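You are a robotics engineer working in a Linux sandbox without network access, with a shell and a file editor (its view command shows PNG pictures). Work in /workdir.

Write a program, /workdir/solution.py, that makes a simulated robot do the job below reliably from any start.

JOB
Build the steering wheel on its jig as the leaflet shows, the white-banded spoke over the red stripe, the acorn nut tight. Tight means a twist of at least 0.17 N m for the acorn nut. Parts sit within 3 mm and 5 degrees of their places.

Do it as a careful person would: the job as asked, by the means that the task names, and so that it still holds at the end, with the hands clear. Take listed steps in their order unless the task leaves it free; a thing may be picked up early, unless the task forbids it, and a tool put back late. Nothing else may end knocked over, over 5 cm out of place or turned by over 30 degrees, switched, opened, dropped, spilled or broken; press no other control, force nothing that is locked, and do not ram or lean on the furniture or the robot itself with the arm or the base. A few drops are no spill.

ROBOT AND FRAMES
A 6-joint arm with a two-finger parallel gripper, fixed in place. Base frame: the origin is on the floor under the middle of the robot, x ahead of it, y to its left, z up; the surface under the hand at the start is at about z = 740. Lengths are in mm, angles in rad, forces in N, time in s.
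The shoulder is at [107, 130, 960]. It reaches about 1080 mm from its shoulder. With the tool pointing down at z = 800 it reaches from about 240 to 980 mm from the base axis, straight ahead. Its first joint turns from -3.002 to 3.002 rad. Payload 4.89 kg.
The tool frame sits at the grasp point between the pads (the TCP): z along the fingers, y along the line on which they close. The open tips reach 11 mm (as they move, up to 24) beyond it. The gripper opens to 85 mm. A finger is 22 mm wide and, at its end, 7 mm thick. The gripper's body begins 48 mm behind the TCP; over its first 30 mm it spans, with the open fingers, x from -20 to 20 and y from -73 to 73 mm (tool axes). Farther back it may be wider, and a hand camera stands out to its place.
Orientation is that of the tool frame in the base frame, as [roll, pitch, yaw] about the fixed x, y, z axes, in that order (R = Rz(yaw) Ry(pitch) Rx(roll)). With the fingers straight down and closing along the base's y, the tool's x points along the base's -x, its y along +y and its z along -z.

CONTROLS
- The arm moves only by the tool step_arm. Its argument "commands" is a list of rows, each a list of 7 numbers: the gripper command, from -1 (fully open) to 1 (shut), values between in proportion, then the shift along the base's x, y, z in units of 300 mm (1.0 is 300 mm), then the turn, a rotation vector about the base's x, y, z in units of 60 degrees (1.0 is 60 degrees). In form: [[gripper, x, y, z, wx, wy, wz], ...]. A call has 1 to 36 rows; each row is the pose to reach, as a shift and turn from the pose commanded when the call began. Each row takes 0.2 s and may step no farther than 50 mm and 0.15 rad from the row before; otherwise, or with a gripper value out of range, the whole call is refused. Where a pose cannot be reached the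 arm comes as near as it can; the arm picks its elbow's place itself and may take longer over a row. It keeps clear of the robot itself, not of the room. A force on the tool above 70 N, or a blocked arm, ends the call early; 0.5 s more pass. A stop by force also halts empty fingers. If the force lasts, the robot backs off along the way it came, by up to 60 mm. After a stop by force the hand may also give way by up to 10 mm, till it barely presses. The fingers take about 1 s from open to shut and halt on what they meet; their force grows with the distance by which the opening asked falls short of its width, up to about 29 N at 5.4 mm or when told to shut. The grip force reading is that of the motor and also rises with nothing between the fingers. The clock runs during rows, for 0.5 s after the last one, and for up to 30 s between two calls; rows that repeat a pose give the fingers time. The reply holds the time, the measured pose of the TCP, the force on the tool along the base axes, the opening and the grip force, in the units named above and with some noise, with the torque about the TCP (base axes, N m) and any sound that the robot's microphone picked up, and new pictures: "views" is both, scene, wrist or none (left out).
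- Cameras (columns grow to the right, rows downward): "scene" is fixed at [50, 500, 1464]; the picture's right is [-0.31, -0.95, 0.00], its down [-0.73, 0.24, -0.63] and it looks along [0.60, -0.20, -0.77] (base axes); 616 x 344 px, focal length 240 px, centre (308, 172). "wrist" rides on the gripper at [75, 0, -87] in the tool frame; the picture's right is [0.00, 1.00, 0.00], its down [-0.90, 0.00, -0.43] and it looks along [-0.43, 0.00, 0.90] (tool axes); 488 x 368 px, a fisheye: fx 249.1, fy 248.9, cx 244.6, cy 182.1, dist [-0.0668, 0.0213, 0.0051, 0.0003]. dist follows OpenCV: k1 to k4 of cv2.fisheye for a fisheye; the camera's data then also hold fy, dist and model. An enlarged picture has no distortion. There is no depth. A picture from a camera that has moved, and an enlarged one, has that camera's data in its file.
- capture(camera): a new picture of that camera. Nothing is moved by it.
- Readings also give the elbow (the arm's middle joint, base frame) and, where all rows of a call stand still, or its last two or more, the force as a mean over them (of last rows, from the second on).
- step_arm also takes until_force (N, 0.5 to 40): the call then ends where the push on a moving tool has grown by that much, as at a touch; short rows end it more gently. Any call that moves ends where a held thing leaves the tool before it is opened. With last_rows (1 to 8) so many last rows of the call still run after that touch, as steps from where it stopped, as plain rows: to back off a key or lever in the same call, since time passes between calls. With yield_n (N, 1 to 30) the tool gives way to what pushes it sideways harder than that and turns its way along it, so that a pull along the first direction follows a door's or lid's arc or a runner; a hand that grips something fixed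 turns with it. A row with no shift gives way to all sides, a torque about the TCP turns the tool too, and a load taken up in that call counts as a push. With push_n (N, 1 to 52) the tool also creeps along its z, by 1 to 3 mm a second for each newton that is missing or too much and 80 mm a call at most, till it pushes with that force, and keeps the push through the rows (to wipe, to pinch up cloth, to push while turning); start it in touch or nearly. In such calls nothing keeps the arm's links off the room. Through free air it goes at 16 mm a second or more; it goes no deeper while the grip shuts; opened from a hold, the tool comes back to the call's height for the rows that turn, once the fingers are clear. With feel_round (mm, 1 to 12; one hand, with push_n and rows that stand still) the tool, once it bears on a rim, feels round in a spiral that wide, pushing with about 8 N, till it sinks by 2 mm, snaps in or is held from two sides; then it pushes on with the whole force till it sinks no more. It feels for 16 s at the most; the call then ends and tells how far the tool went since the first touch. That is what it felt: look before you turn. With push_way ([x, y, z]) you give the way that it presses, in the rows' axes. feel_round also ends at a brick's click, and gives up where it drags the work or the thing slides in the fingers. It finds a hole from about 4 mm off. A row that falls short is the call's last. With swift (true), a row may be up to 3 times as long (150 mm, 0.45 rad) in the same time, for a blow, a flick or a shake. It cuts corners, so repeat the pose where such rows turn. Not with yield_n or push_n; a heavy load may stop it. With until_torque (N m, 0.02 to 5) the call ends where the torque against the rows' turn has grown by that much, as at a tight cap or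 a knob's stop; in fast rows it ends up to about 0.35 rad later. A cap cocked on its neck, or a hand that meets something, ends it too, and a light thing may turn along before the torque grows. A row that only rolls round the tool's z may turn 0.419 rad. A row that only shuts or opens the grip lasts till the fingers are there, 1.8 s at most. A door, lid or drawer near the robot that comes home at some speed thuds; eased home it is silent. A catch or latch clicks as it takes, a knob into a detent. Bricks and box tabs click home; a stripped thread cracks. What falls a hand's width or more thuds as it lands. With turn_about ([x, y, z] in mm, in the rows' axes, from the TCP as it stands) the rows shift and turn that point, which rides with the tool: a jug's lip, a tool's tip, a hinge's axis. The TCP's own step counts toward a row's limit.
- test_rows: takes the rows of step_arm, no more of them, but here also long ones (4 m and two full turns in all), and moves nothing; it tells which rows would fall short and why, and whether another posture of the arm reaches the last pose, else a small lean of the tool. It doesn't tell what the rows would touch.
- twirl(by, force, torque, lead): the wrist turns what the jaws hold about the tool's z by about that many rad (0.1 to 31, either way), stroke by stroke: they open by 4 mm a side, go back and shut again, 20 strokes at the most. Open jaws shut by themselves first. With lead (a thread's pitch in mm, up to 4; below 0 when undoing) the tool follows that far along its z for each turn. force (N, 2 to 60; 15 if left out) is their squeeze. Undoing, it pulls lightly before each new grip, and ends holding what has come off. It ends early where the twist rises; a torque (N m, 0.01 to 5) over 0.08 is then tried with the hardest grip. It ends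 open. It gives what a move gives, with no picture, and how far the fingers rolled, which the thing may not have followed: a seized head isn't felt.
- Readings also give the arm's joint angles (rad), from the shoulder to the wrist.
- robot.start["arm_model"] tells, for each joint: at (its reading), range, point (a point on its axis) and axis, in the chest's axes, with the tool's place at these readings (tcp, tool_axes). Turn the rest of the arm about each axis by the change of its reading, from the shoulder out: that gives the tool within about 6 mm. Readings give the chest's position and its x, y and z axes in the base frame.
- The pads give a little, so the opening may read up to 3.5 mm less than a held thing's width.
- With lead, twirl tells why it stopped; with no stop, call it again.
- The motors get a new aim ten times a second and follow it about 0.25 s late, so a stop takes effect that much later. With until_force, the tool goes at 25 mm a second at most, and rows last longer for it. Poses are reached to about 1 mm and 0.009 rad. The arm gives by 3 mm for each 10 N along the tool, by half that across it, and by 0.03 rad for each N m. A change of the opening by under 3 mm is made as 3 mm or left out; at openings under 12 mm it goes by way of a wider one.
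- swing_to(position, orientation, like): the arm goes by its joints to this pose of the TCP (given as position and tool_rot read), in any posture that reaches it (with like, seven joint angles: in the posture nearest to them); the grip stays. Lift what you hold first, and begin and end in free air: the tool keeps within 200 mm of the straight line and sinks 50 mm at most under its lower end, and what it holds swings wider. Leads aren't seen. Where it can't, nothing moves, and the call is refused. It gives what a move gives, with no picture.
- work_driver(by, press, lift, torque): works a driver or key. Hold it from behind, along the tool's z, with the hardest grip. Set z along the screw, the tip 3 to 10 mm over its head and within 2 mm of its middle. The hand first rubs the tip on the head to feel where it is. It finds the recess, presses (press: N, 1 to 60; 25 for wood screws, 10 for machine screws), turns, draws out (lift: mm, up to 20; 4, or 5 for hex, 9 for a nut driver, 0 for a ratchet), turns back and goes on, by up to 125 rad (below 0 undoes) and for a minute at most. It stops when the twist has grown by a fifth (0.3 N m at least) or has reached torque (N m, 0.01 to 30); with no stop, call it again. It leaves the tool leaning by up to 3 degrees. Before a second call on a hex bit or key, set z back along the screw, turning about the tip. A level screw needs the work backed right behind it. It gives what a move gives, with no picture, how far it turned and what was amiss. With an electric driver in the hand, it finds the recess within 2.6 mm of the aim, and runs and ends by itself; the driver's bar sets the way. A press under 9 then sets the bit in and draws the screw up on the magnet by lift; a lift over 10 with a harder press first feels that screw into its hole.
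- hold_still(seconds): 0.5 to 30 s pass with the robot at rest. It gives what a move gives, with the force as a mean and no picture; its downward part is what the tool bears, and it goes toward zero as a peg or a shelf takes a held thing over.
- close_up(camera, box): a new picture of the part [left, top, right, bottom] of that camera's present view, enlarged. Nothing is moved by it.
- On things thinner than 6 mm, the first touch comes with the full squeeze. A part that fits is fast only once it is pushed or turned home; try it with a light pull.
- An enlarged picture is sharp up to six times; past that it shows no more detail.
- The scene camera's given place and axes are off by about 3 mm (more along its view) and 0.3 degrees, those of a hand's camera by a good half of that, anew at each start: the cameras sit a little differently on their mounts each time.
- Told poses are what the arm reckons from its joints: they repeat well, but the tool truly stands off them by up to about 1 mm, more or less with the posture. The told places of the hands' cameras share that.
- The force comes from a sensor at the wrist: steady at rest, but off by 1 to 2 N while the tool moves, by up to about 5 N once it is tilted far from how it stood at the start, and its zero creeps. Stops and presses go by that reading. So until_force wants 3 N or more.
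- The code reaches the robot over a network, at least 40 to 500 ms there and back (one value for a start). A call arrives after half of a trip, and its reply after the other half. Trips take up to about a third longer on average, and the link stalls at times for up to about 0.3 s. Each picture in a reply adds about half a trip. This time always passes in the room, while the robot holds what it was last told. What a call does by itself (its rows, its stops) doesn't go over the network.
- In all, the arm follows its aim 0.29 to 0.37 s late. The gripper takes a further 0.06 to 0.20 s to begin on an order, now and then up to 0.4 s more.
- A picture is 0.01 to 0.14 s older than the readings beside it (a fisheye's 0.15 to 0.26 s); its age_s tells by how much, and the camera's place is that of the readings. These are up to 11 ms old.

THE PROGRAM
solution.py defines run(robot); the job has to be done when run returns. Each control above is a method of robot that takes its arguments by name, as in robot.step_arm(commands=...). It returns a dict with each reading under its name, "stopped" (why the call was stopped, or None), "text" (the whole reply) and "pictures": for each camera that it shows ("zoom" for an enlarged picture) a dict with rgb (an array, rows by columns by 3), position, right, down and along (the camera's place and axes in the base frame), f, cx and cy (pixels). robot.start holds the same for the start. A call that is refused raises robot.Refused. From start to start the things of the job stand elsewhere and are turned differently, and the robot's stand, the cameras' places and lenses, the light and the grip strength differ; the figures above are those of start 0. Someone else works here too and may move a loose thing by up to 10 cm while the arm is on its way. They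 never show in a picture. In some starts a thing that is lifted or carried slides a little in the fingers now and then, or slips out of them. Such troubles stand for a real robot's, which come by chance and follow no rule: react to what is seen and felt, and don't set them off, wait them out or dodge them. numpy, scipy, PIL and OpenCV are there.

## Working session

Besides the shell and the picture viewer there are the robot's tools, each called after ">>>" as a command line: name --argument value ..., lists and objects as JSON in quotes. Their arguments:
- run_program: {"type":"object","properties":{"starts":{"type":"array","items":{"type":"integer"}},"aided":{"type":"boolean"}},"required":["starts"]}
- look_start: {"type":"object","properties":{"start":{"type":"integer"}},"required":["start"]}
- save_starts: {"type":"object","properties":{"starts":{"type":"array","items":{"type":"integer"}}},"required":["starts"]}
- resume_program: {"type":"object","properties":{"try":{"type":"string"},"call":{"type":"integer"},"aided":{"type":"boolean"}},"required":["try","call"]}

Start 0 reads:
time: 0.0
position: [559.3, -38.0, 1070.7]
tool_rot: [3.142, 0.0, -3.141]
contact_force: [0.0, 0.0, 0.0]
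wrist_torque: [0.0, 0.0, 0.0]
gripper_width: 85.2
finger_force: 0.1
joint angles: [-0.347, -0.007, 0.0, 1.763, 1.756, 1.571, -0.347]
elbow: [59.9, 8.0, 1385.0]
chest position: [-0.1, -0.0, 960.1]
chest axes: [[1.0, 0.0, 0.0], [0.0, 1.0, 0.0], [0.0, 0.0, 1.0]]
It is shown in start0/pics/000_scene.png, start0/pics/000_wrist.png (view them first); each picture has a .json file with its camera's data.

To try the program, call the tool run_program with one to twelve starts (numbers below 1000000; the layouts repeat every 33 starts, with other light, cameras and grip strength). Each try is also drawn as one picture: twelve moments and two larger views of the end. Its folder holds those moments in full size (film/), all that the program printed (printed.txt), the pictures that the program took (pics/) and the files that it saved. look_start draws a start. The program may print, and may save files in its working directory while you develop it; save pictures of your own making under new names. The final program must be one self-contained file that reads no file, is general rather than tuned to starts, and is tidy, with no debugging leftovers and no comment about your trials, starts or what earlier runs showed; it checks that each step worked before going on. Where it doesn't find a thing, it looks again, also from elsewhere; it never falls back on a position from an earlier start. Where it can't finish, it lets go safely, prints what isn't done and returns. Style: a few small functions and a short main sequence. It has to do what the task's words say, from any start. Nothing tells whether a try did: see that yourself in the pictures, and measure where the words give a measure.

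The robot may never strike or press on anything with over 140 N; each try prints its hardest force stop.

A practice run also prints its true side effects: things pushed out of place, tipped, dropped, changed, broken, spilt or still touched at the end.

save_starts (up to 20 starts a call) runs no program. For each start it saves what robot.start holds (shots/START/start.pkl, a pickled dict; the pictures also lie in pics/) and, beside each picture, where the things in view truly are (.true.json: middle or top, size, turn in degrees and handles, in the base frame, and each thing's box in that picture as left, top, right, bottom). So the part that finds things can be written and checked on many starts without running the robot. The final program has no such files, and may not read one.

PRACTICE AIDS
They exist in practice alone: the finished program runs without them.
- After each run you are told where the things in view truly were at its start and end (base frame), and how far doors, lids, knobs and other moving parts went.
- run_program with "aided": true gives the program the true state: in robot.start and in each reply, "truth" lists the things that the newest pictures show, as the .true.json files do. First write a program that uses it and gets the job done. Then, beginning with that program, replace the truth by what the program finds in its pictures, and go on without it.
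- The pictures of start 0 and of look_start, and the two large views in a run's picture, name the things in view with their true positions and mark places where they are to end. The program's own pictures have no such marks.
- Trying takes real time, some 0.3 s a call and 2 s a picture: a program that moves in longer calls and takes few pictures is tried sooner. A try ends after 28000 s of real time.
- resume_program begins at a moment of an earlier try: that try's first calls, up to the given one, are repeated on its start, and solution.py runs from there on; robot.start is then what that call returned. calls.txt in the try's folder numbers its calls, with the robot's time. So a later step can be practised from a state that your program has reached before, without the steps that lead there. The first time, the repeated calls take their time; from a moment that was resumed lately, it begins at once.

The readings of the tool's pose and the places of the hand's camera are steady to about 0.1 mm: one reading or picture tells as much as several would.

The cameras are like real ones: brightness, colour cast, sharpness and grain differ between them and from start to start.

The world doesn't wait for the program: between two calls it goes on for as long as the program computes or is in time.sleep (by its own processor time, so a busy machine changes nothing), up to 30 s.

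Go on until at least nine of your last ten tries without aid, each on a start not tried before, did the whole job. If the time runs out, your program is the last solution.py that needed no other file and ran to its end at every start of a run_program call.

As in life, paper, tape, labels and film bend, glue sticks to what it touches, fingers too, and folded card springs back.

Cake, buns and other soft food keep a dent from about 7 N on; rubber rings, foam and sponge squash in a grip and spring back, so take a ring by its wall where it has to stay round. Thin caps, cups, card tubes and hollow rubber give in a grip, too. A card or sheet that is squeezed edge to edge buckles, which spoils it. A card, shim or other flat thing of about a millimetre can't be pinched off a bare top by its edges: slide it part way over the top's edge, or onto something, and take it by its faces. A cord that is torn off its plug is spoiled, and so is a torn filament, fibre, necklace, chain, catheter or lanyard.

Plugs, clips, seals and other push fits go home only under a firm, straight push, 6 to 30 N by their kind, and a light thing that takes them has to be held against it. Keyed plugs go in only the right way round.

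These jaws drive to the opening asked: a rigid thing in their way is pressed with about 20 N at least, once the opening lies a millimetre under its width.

```bash
cd /workdir; ls -laR . | head -50; cat start0/pics/*.json
```

```text
.:
total 16
drwxr-xr-x  4 agent agent 4096 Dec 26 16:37 .
drwxr-xr-x 22 root  root  4096 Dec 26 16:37 ..
drwxr-xr-x  2 agent agent 4096 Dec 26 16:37 pics
drwxr-xr-x  3 agent agent 4096 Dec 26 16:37 start0

./pics:
total 8
drwxr-xr-x 2 agent agent 4096 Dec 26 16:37 .
drwxr-xr-x 4 agent agent 4096 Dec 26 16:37 ..

./start0:
total 12
drwxr-xr-x 3 agent agent 4096 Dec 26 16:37 .
drwxr-xr-x 4 agent agent 4096 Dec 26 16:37 ..
drwxr-xr-x 2 agent agent 4096 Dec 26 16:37 pics

./start0/pics:
total 608
drwxr-xr-x 2 agent agent   4096 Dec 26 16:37 .
drwxr-xr-x 3 agent agent   4096 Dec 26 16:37 ..
-rw-r--r-- 1 agent agent    196 Jan  1  1970 000_scene.json
-rw-r--r-- 1 agent agent 317703 Jan  1  1970 000_scene.png
-rw-r--r-- 1 agent agent    270 Jan  1  1970 000_wrist.json
-rw-r--r-- 1 agent agent 283929 Jan  1  1970 000_wrist.png
{"position": [50.0, 500.0, 1464.0], "right": [-0.3135, -0.9496, 0.0], "down": [-0.7349, 0.2426, -0.6333], "along": [0.6014, -0.1985, -0.7739], "f": 240.3, "cx": 308.0, "cy": 172.0, "age_s": 0.118}{"position": [485.0, -38.6, 1157.6], "right": [0.0017, 1.0, -0.0003], "down": [0.9025, -0.0015, 0.4306], "along": [0.4306, -0.001, -0.9025], "f": 249.1, "cx": 244.6, "cy": 182.1, "fy": 248.9, "dist": [-0.0668, 0.0213, 0.0051, 0.0003], "model": "fisheye", "age_s": 0.249}
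```

View /workdir/start0/pics/000_scene.png

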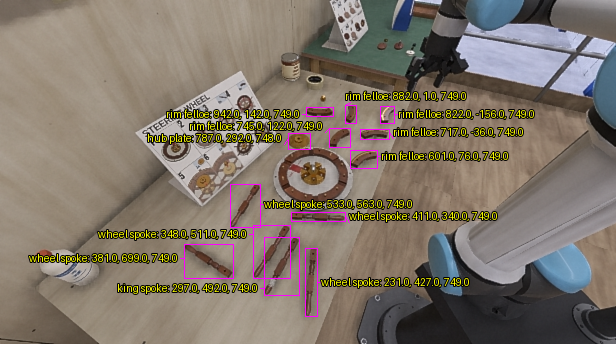

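View /workdir/start0/pics/000_wrist.png

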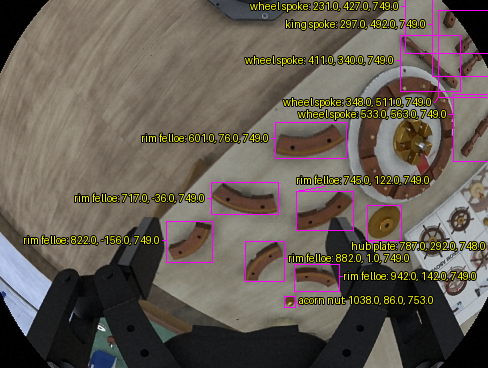

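>>> save_starts --starts '[0,1,2,3,4,5,6,7,8,9,10,11,12,13,14,15,16,17,18,19]'

```text
shots/0: start.pkl, pics/000_scene.true.json, pics/000_wrist.true.json
shots/1: start.pkl, pics/000_scene.true.json, pics/000_wrist.true.json
shots/2: start.pkl, pics/000_scene.true.json, pics/000_wrist.true.json
shots/3: start.pkl, pics/000_scene.true.json, pics/000_wrist.true.json
shots/4: start.pkl, pics/000_scene.true.json, pics/000_wrist.true.json
shots/5: start.pkl, pics/000_scene.true.json, pics/000_wrist.true.json
shots/6: start.pkl, pics/000_scene.true.json, pics/000_wrist.true.json
shots/7: start.pkl, pics/000_scene.true.json, pics/000_wrist.true.json
shots/8: start.pkl, pics/000_scene.true.json, pics/000_wrist.true.json
shots/9: start.pkl, pics/000_scene.true.json, pics/000_wrist.true.json
shots/10: start.pkl, pics/000_scene.true.json, pics/000_wrist.true.json
shots/11: start.pkl, pics/000_scene.true.json, pics/000_wrist.true.json
shots/12: start.pkl, pics/000_scene.true.json, pics/000_wrist.true.json
shots/13: start.pkl, pics/000_scene.true.json, pics/000_wrist.true.json
shots/14: start.pkl, pics/000_scene.true.json, pics/000_wrist.true.json
shots/15: start.pkl, pics/000_scene.true.json, pics/000_wrist.true.json
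shots/16: start.pkl, pics/000_scene.true.json, pics/000_wrist.true.json
shots/17: start.pkl, pics/000_scene.true.json, pics/000_wrist.true.json
shots/18: start.pkl, pics/000_scene.true.json, pics/000_wrist.true.json
shots/19: start.pkl, pics/000_scene.true.json, pics/000_wrist.true.json
```

```bash
cd /workdir; ls -R shots | head -30; cat shots/0/pics/*scene.true.json; nproc; free -g; python3 -c "import cv2,scipy,numpy,sys;print(cv2.__version__,scipy.__version__,numpy.__version__,sys.version)"; pip list 2>/dev/null
```

```text
shots:
0
1
10
11
12
13
14
15
16
17
18
19
2
3
4
5
6
7
8
9

shots/0:
pics
start.pkl

shots/0/pics:
000_scene.json
000_scene.png
000_scene.true.json
{"time_s": 0.0, "things": [{"name": "king spoke", "centre": [297.0, 492.0, 749.0], "size": [175.0, 18.0, 18.0], "yaw": 135.0, "tilt": 0, "foot_top_z": [740.0, 758.0], "box": [264, 237, 299, 295]}, {"name": "wheel spoke", "centre": [348.0, 511.0, 749.0], "size": [175.0, 18.0, 18.0], "yaw": 133.0, "tilt": 0, "foot_top_z": [740.0, 758.0], "box": [253, 225, 290, 278]}, {"name": "wheel spoke", "centre": [411.0, 340.0, 749.0], "size": [175.0, 18.0, 18.0], "yaw": -111.0, "tilt": 0, "foot_top_z": [740.0, 758.0], "box": [291, 212, 345, 221]}, {"name": "wheel spoke", "centre": [381.0, 699.0, 749.0], "size": [175.0, 18.0, 18.0], "yaw": 43.0, "tilt": 0, "foot_top_z": [740.0, 758.0], "box": [184, 244, 233, 278]}, {"name": "wheel spoke", "centre": [533.0, 563.0, 749.0], "size": [175.0, 18.0, 18.0], "yaw": 140.0, "tilt": 0, "foot_top_z": [740.0, 758.0], "box": [230, 184, 260, 227]}, {"name": "wheel spoke", "centre": [231.0, 427.0, 749.0], "size": [175.0, 18.0, 18.0], "yaw": 155.0, "tilt": 0, "foot_top_z": [740.0, 758.0], "box": [305, 248, 317, 316]}, {"name": "rim felloe", "centre": [601.0, 76.0, 749.0], "size": [44.0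, 129.0, 18.0], "yaw": 13.0, "tilt": 0, "foot_top_z": [740.0, 758.0], "box": [350, 150, 377, 168]}, {"name": "rim felloe", "centre": [822.0, -156.0, 749.0], "size": [44.0, 129.0, 18.0], "yaw": 44.0, "tilt": 0, "foot_top_z": [740.0, 758.0], "box": [380, 106, 394, 123]}, {"name": "rim felloe", "centre": [717.0, -36.0, 749.0], "size": [44.0, 129.0, 18.0], "yaw": -14.0, "tilt": 0, "foot_top_z": [740.0, 758.0], "box": [360, 129, 389, 139]}, {"name": "rim felloe", "centre": [942.0, 142.0, 749.0], "size": [44.0, 129.0, 18.0], "yaw": 159.0, "tilt": 0, "foot_top_z": [740.0, 758.0], "box": [306, 107, 333, 116]}, {"name": "rim felloe", "centre": [745.0, 122.0, 749.0], "size": [44.0, 129.0, 18.0], "yaw": 32.0, "tilt": 0, "foot_top_z": [740.0, 758.0], "box": [329, 128, 350, 147]}, {"name": "rim felloe", "centre": [882.0, 1.0, 749.0], "size": [44.0, 129.0, 18.0], "yaw": -123.0, "tilt": 0, "foot_top_z": [740.0, 758.0], "box": [345, 105, 356, 123]}, {"name": "hub plate", "centre": [787.0, 292.0, 748.0], "size": [94.0, 94.0, 15.0], "yaw": 15.0, "tilt": 0, "foot_top_z": [740.0, 755.0], "box": [288, 133, 310, 149]}, {"name": "acorn nut", "centre": [1038.0, 86.0, 753.0], "size": [24.0, 28.0, 26.0], "yaw": -149.0, "tilt": 0, "foot_top_z": [740.0, 766.0]}]}2
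               total        used        free      shared  buff/cache   available
Mem:               3           0           3           0           0           3
Swap:              0           0           0
4.12.0 1.16.1 2.3.5 3.13.15 (main, Aug  5 2026, 12:25:43) [GCC 15.3.0]
```

```bash
cd /workdir; python3 -c "
import pickle
d=pickle.load(open('shots/0/start.pkl','rb'))
for k,v in d.items():
    if k=='pictures':
        for c,p in v.items(): print(c,{a:(b if a!='rgb' else b.shape) for a,b in p.items()})
    else: print(k,':',v)
"
python3 -c "
import cv2,numpy as np,pickle
ims=[]
for s in range(12):
    d=pickle.load(open(f'shots/{s}/start.pkl','rb'))
    im=d['pictures']['scene']['rgb'][:,:,::-1].copy()
    print(s,im.shape,d['position'],d['tool_rot'],d['pictures']['scene']['position'],d['pictures']['scene']['along'],d['pictures']['scene']['f'],d.get('chest_position'))
    im=cv2.resize(im,(616,344))
    cv2.putText(im,str(s),(5,20),0,0.7,(0,255,255),2)
    ims.append(im)
cv2.imwrite('m.png',np.vstack([np.hstack(ims[i:i+3]) for i in range(0,12,3)]))
"
cat > solution.py <<'E'
import cv2
def run(robot):
    for i,b in enumerate([[130,60,280,210],[135,100,215,160],[190,70,265,140],[160,140,240,210],[205,120,275,190],[265,135,365,215],[180,180,350,320],[280,85,400,175]]):
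        r=robot.close_up(camera='scene',box=b)
        print(r['text'])
    r=robot.close_up(camera='wrist',box=[340,60,470,220])
    print(r['text'])
E
```

```text
stopped : None
text : time: 0.0
position: [559.3, -38.0, 1070.7]
tool_rot: [3.142, 0.0, -3.141]
contact_force: [0.0, 0.0, 0.0]
wrist_torque: [0.0, 0.0, 0.0]
gripper_width: 85.2
finger_force: 0.1
joint angles: [-0.347, -0.007, 0.0, 1.763, 1.756, 1.571, -0.347]
elbow: [59.9, 8.0, 1385.0]
chest position: [-0.1, -0.0, 960.1]
chest axes: [[1.0, 0.0, 0.0], [0.0, 1.0, 0.0], [0.0, 0.0, 1.0]]
time : 0.0
position : [559.3, -38.0, 1070.7]
tool_rot : [3.142, 0.0, -3.141]
contact_force : [0.0, 0.0, 0.0]
wrist_torque : [0.0, 0.0, 0.0]
gripper_width : 85.2
finger_force : 0.1
joint angles : [-0.347, -0.007, 0.0, 1.763, 1.756, 1.571, -0.347]
elbow : [59.9, 8.0, 1385.0]
chest position : [-0.1, -0.0, 960.1]
chest axes : [[1.0, 0.0, 0.0], [0.0, 1.0, 0.0], [0.0, 0.0, 1.0]]
scene {'position': array([  50.,  500., 1464.]), 'right': array([-0.3135, -0.9496,  0.    ]), 'down': array([-0.7349,  0.2426, -0.6333]), 'along': array([ 0.6014, -0.1985, -0.7739]), 'f': 240.3, 'cx': 308.0, 'cy': 172.0, 'age_s': 0.118, 'rgb': (344, 616, 3)}
wrist {'position': array([ 485. ,  -38.6, 1157.6]), 'right': array([ 1.7e-03,  1.0e+00, -3.0e-04]), 'down': array([ 0.9025, -0.0015,  0.4306]), 'along': array([ 0.4306, -0.001 , -0.9025]), 'f': 249.1, 'cx': 244.6, 'cy': 182.1, 'fy': 248.9, 'dist': array([-0.0668,  0.0213,  0.0051,  0.0003]), 'model': 'fisheye', 'age_s': 0.249, 'rgb': (368, 488, 3)}
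arm_model : {'at': [-0.3468, -0.00663, 0.0, 1.76296, 1.75632, 1.57097, -0.34715], 'range': [[-2.96706, 2.96706], [-1.65806, 1.95477], [0.0, 0.0], [0.03491, 2.86234], [-1.15192, 4.76475], [-2.96706, 2.96706], [-3.05433, 3.05433]], 'point': [[60.0, 0.0, 0.0], [106.9, 129.8, 0.0], [106.9, 129.8, 0.0], [59.7, 7.5, 425.0], [422.0, -123.4, 352.7], [465.2, -4.0, 352.7], [559.2, -38.0, 252.7]], 'axis': [[0.0, 0.0, 1.0], [0.34, 0.9404, 0.0], [0.0, 0.0, 0.0], [0.34, 0.9404, 0.0], [-0.34, -0.9404, 0.0], [-0.9404, 0.34, 0.0001], [-0.0001, -0.0002, -1.0]], 'slides': [False, False, False, False, False, False, False], 'tcp': [559.2, -38.0, 110.6], 'tool_axes': [[-1.0, -0.0003, 0.0001], [-0.0003, 1.0, -0.0002], [-0.0001, -0.0002, -1.0]]}
0 (344, 616, 3) [559.3, -38.0, 1070.7] [3.142, 0.0, -3.141] [  50.  500. 1464.] [ 0.6014 -0.1985 -0.7739] 240.3 None
1 (344, 616, 3) [511.9, 255.0, 1111.1] [-3.139, 0.003, 3.141] [ 400. -500. 1304.] [ 0.4845  0.7259 -0.4883] 272.6 None
2 (344, 616, 3) [326.1, 539.9, 1043.6] [-3.142, 0.0, -3.14] [  50. -500. 1464.] [ 0.8021  0.3316 -0.4967] 215.4 None
3 (344, 616, 3) [403.9, 302.2, 1064.1] [-3.142, -0.002, -3.142] [  50.   650.  1303.5] [ 0.2103 -0.5484 -0.8094] 190.4 None
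4 (344, 616, 3) [479.5, -200.5, 1049.5] [-3.14, 0.0, -3.14] [  50.   500.  1463.5] [ 0.1375 -0.6146 -0.7768] 226.8 None
5 (344, 616, 3) [539.9, 286.8, 1088.3] [3.141, 0.002, -3.14] [  50.  650. 1464.] [ 0.6468 -0.0899 -0.7574] 255.5 None
6 (344, 616, 3) [550.2, -110.0, 1089.9] [-3.14, 0.0, -3.141] [  50.  500. 1464.] [ 0.3611 -0.5563 -0.7484] 245.8 None
7 (344, 616, 3) [477.0, 420.3, 1006.9] [3.141, -0.001, -3.142] [  50. -500. 1464.] [ 0.7079  0.651  -0.2742] 217.2 None
8 (344, 616, 3) [341.6, 319.9, 1050.3] [3.142, 0.0, -3.14] [ 400.  -500.  1303.5] [ 0.2951  0.6939 -0.6569] 222.4 None
9 (344, 616, 3) [461.3, 137.7, 1109.3] [-3.14, -0.002, -3.14] [ 220.  -500.  1303.5] [ 0.6503  0.5071 -0.5656] 211.2 None
10 (344, 616, 3) [556.2, 65.2, 1087.1] [-3.14, 0.0, -3.142] [  50.   650.  1463.5] [ 0.5668 -0.3977 -0.7215] 254.5 None
11 (344, 616, 3) [326.0, 310.1, 1087.5] [-3.142, 0.0, -3.141] [  50.  -500.  1463.5] [ 0.7047  0.4177 -0.5734] 234.2 None
```

>>> run_program --starts '[0]' --aided true

```text
start 0: the program ran to its end; ended at 1 s after 9 calls; force stops 0; side effects: none; picture: runs/002_start0/film.png
truly, at the start (base frame, mm): king spoke middle [297.0, 492.0, 749.0], turned 135.0 degrees; wheel spoke middle [348.0, 511.0, 749.0], turned 133.0 degrees; wheel spoke middle [411.0, 340.0, 749.0], turned -111.0 degrees; wheel spoke middle [381.0, 699.0, 749.0], turned 43.0 degrees; wheel spoke middle [533.0, 563.0, 749.0], turned 140.0 degrees; wheel spoke middle [231.0, 427.0, 749.0], turned 155.0 degrees; rim felloe middle [601.0, 76.0, 749.0], turned 13.0 degrees; rim felloe middle [822.0, -156.0, 749.0], turned 44.0 degrees; rim felloe middle [717.0, -36.0, 749.0], turned -14.0 degrees; rim felloe middle [942.0, 142.0, 749.0], turned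 159.0 degrees; rim felloe middle [745.0, 122.0, 749.0], turned 32.0 degrees; rim felloe middle [882.0, 1.0, 749.0], turned -123.0 degrees; hub plate middle [787.0, 292.0, 748.0], turned 15.0 degrees; acorn nut middle [1038.0, 86.0, 753.0], turned -149.0 degrees
truly, at the end (base frame, mm): king spoke middle [297.0, 492.0, 749.0], turned 135.0 degrees; wheel spoke middle [348.0, 511.0, 749.0], turned 133.0 degrees; wheel spoke middle [411.0, 340.0, 749.0], turned -111.0 degrees; wheel spoke middle [381.0, 699.0, 749.0], turned 43.0 degrees; wheel spoke middle [533.0, 563.0, 749.0], turned 140.0 degrees; wheel spoke middle [231.0, 427.0, 749.0], turned 155.0 degrees; rim felloe middle [601.0, 76.0, 749.0], turned 13.0 degrees; rim felloe middle [822.0, -156.0, 749.0], turned 44.0 degrees; rim felloe middle [717.0, -36.0, 749.0], turned -14.0 degrees; rim felloe middle [942.0, 142.0, 749.0], turned 159.0 degrees; rim felloe middle [745.0, 122.0, 749.0], turned 32.0 degrees; rim felloe middle [882.0, 1.0, 749.0], turned -123.0 degrees; hub plate middle [787.0, 292.0, 748.0], turned 15.0 degrees; acorn nut middle [1038.0, 86.0, 753.0], turned -149.0 degrees
2.29 times; it has an f, cx and cy of its own
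5.73 times; it has an f, cx and cy of its own
4.91 times; it has an f, cx and cy of its own
4.91 times; it has an f, cx and cy of its own
4.91 times; it has an f, cx and cy of its own
4.30 times; it has an f, cx and cy of its own
2.46 times; it has an f, cx and cy of its own
3.82 times; it has an f, cx and cy of its own
1.63 times; it has an f, cx and cy of its own
```

View /workdir/m.png

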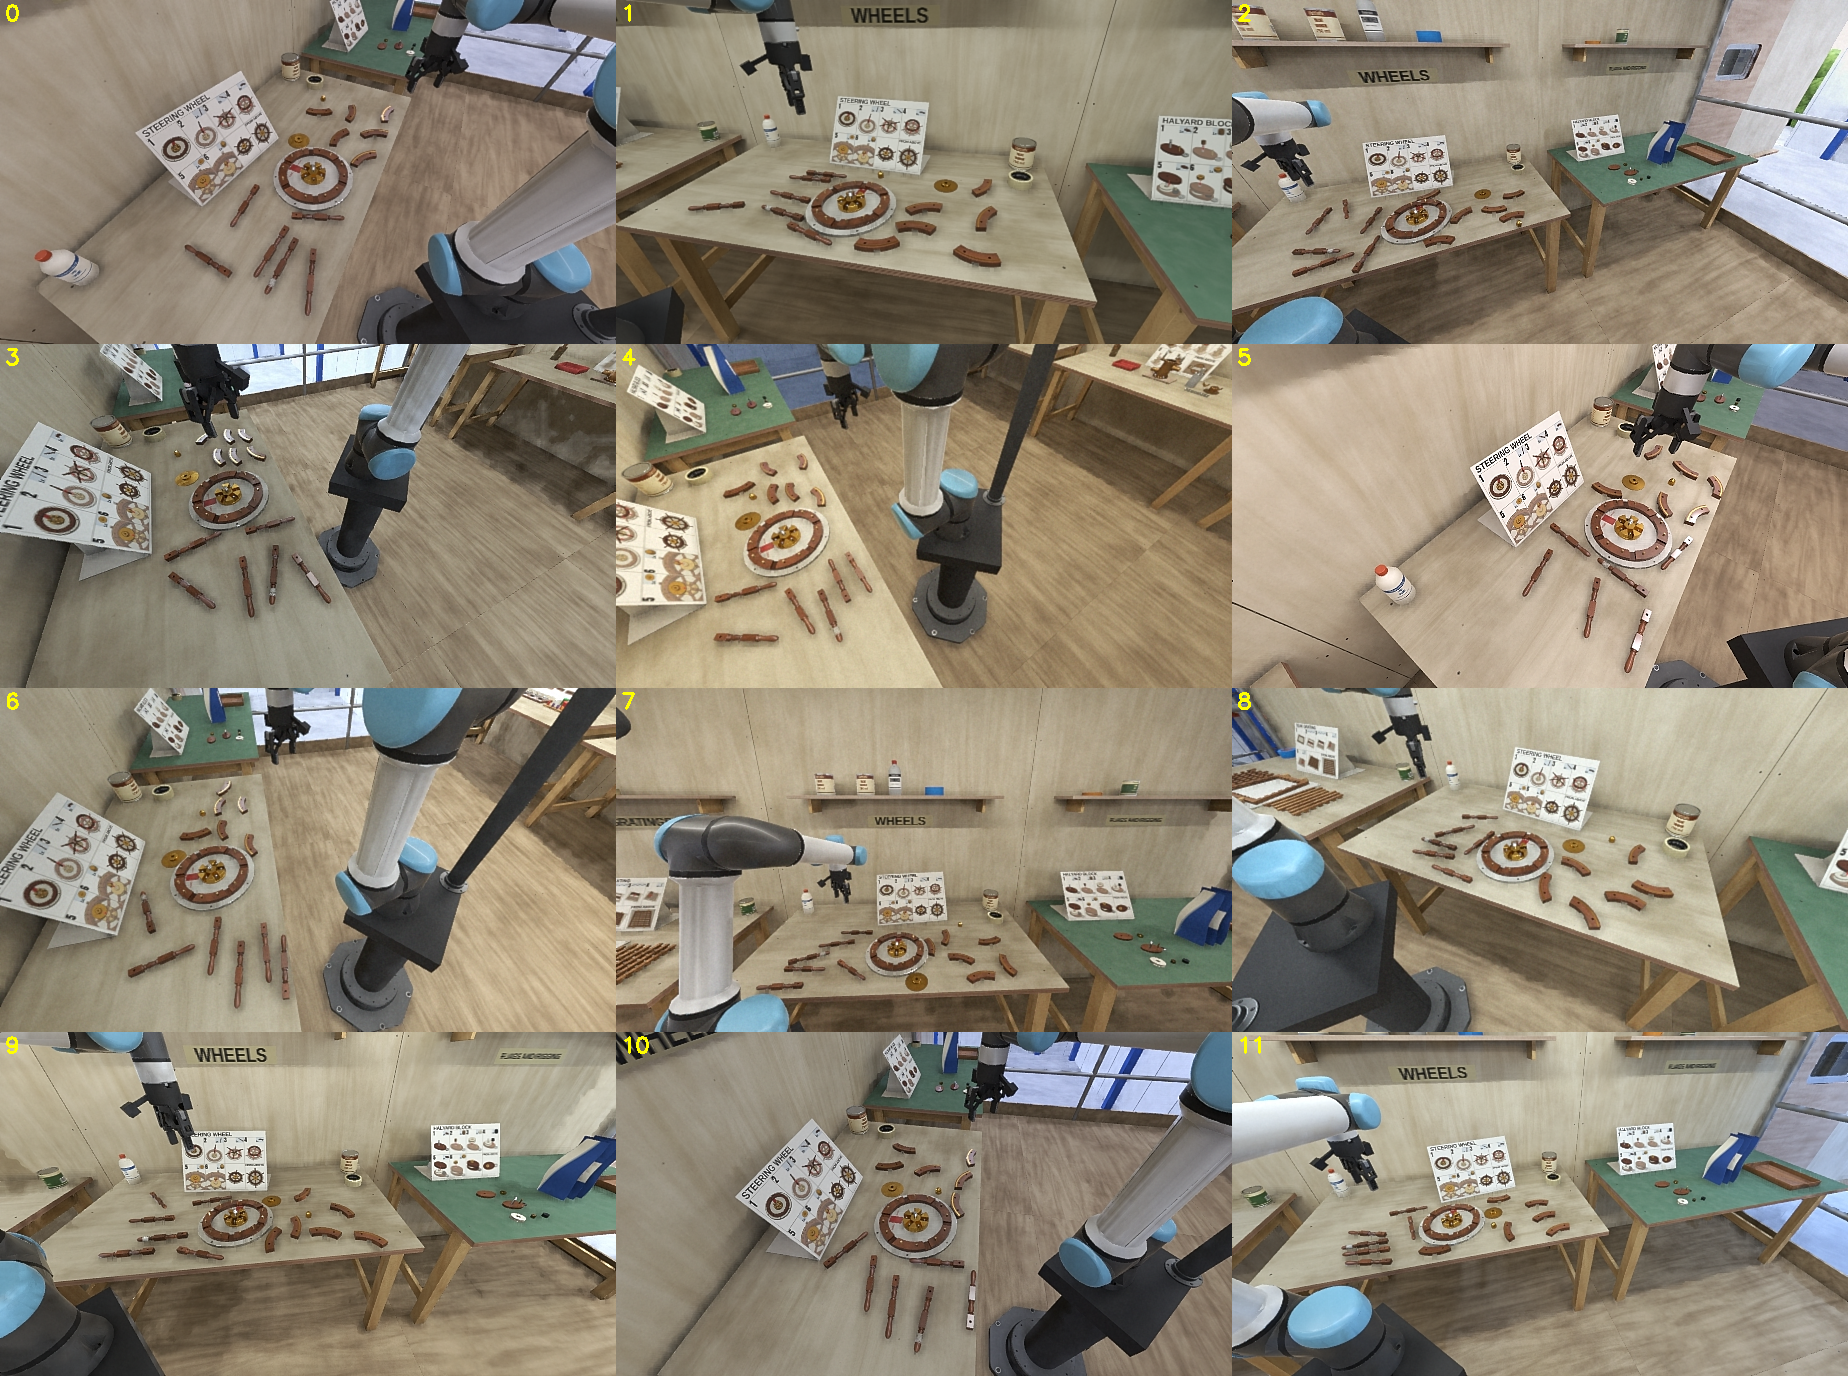

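```bash
cd /workdir; ls -R runs/002_start0; cat runs/002_start0/printed.txt | head -40; python3 -c "
import cv2,glob
for f in sorted(glob.glob('runs/002_start0/pics/*.png')): print(f,cv2.imread(f).shape)"
```

```text
runs/002_start0:
calls.txt
film
film.png
pics
printed.txt
solution.py

runs/002_start0/film:
00_0s.png
01_0s.png
02_0s.png
03_0s.png
04_0s.png
05_0s.png
06_1s.png
07_1s.png
08_1s.png
09_1s.png
10_1s.png
11_1s.png

runs/002_start0/pics:
000_scene.json
000_scene.png
000_wrist.json
000_wrist.png
001_zoom.json
001_zoom.png
002_zoom.json
002_zoom.png
003_zoom.json
003_zoom.png
004_zoom.json
004_zoom.png
005_zoom.json
005_zoom.png
006_zoom.json
006_zoom.png
007_zoom.json
007_zoom.png
008_zoom.json
008_zoom.png
009_zoom.json
009_zoom.png
2.29 times; it has an f, cx and cy of its own
5.73 times; it has an f, cx and cy of its own
4.91 times; it has an f, cx and cy of its own
4.91 times; it has an f, cx and cy of its own
4.91 times; it has an f, cx and cy of its own
4.30 times; it has an f, cx and cy of its own
2.46 times; it has an f, cx and cy of its own
3.82 times; it has an f, cx and cy of its own
1.63 times; it has an f, cx and cy of its own
runs/002_start0/pics/000_scene.png (344, 616, 3)
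runs/002_start0/pics/000_wrist.png (368, 488, 3)
runs/002_start0/pics/001_zoom.png (344, 616, 3)
runs/002_start0/pics/002_zoom.png (344, 616, 3)
runs/002_start0/pics/003_zoom.png (344, 616, 3)
runs/002_start0/pics/004_zoom.png (344, 616, 3)
runs/002_start0/pics/005_zoom.png (344, 616, 3)
runs/002_start0/pics/006_zoom.png (344, 616, 3)
runs/002_start0/pics/007_zoom.png (344, 616, 3)
runs/002_start0/pics/008_zoom.png (344, 616, 3)
runs/002_start0/pics/009_zoom.png (488, 488, 3)
```

View /workdir/runs/002_start0/film.png

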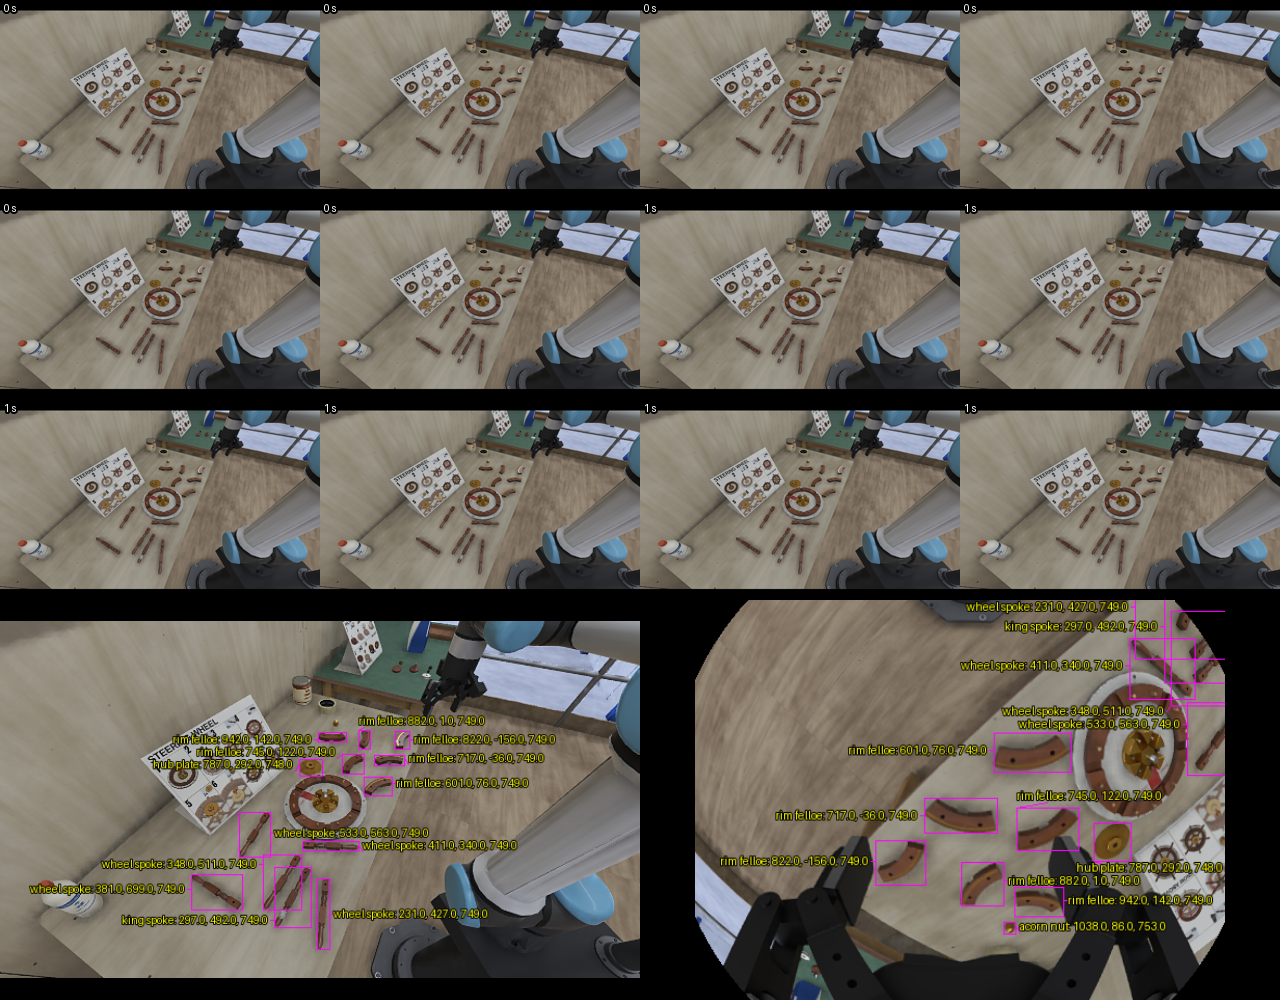

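```bash
cd /workdir; cat > tile.py <<'E'
import sys,cv2,numpy as np,os
def tile(fs,cols=2,h=None,out='m.png'):
    ims=[cv2.imread(f) for f in fs]
    if h: ims=[cv2.resize(i,(int(i.shape[1]*h/i.shape[0]),h),interpolation=cv2.INTER_CUBIC if h>i.shape[0] else cv2.INTER_AREA) for i in ims]
    H=max(i.shape[0] for i in ims);W=max(i.shape[1] for i in ims)
    rows=(len(ims)+cols-1)//cols
    o=np.zeros((rows*H,cols*W,3),np.uint8)
    for k,(i,f) in enumerate(zip(ims,fs)):
        r,c=divmod(k,cols); o[r*H:r*H+i.shape[0],c*W:c*W+i.shape[1]]=i
        cv2.putText(o,os.path.basename(f)[:-4],(c*W+4,r*H+14),0,0.45,(0,255,255),1)
    cv2.imwrite(out,o)
if __name__=='__main__':
    tile(sys.argv[3:],int(sys.argv[1]),int(sys.argv[2]) or None)
E
python3 tile.py 2 480 runs/002_start0/pics/00[1-8]_zoom.png
```

```text
(no output)
```

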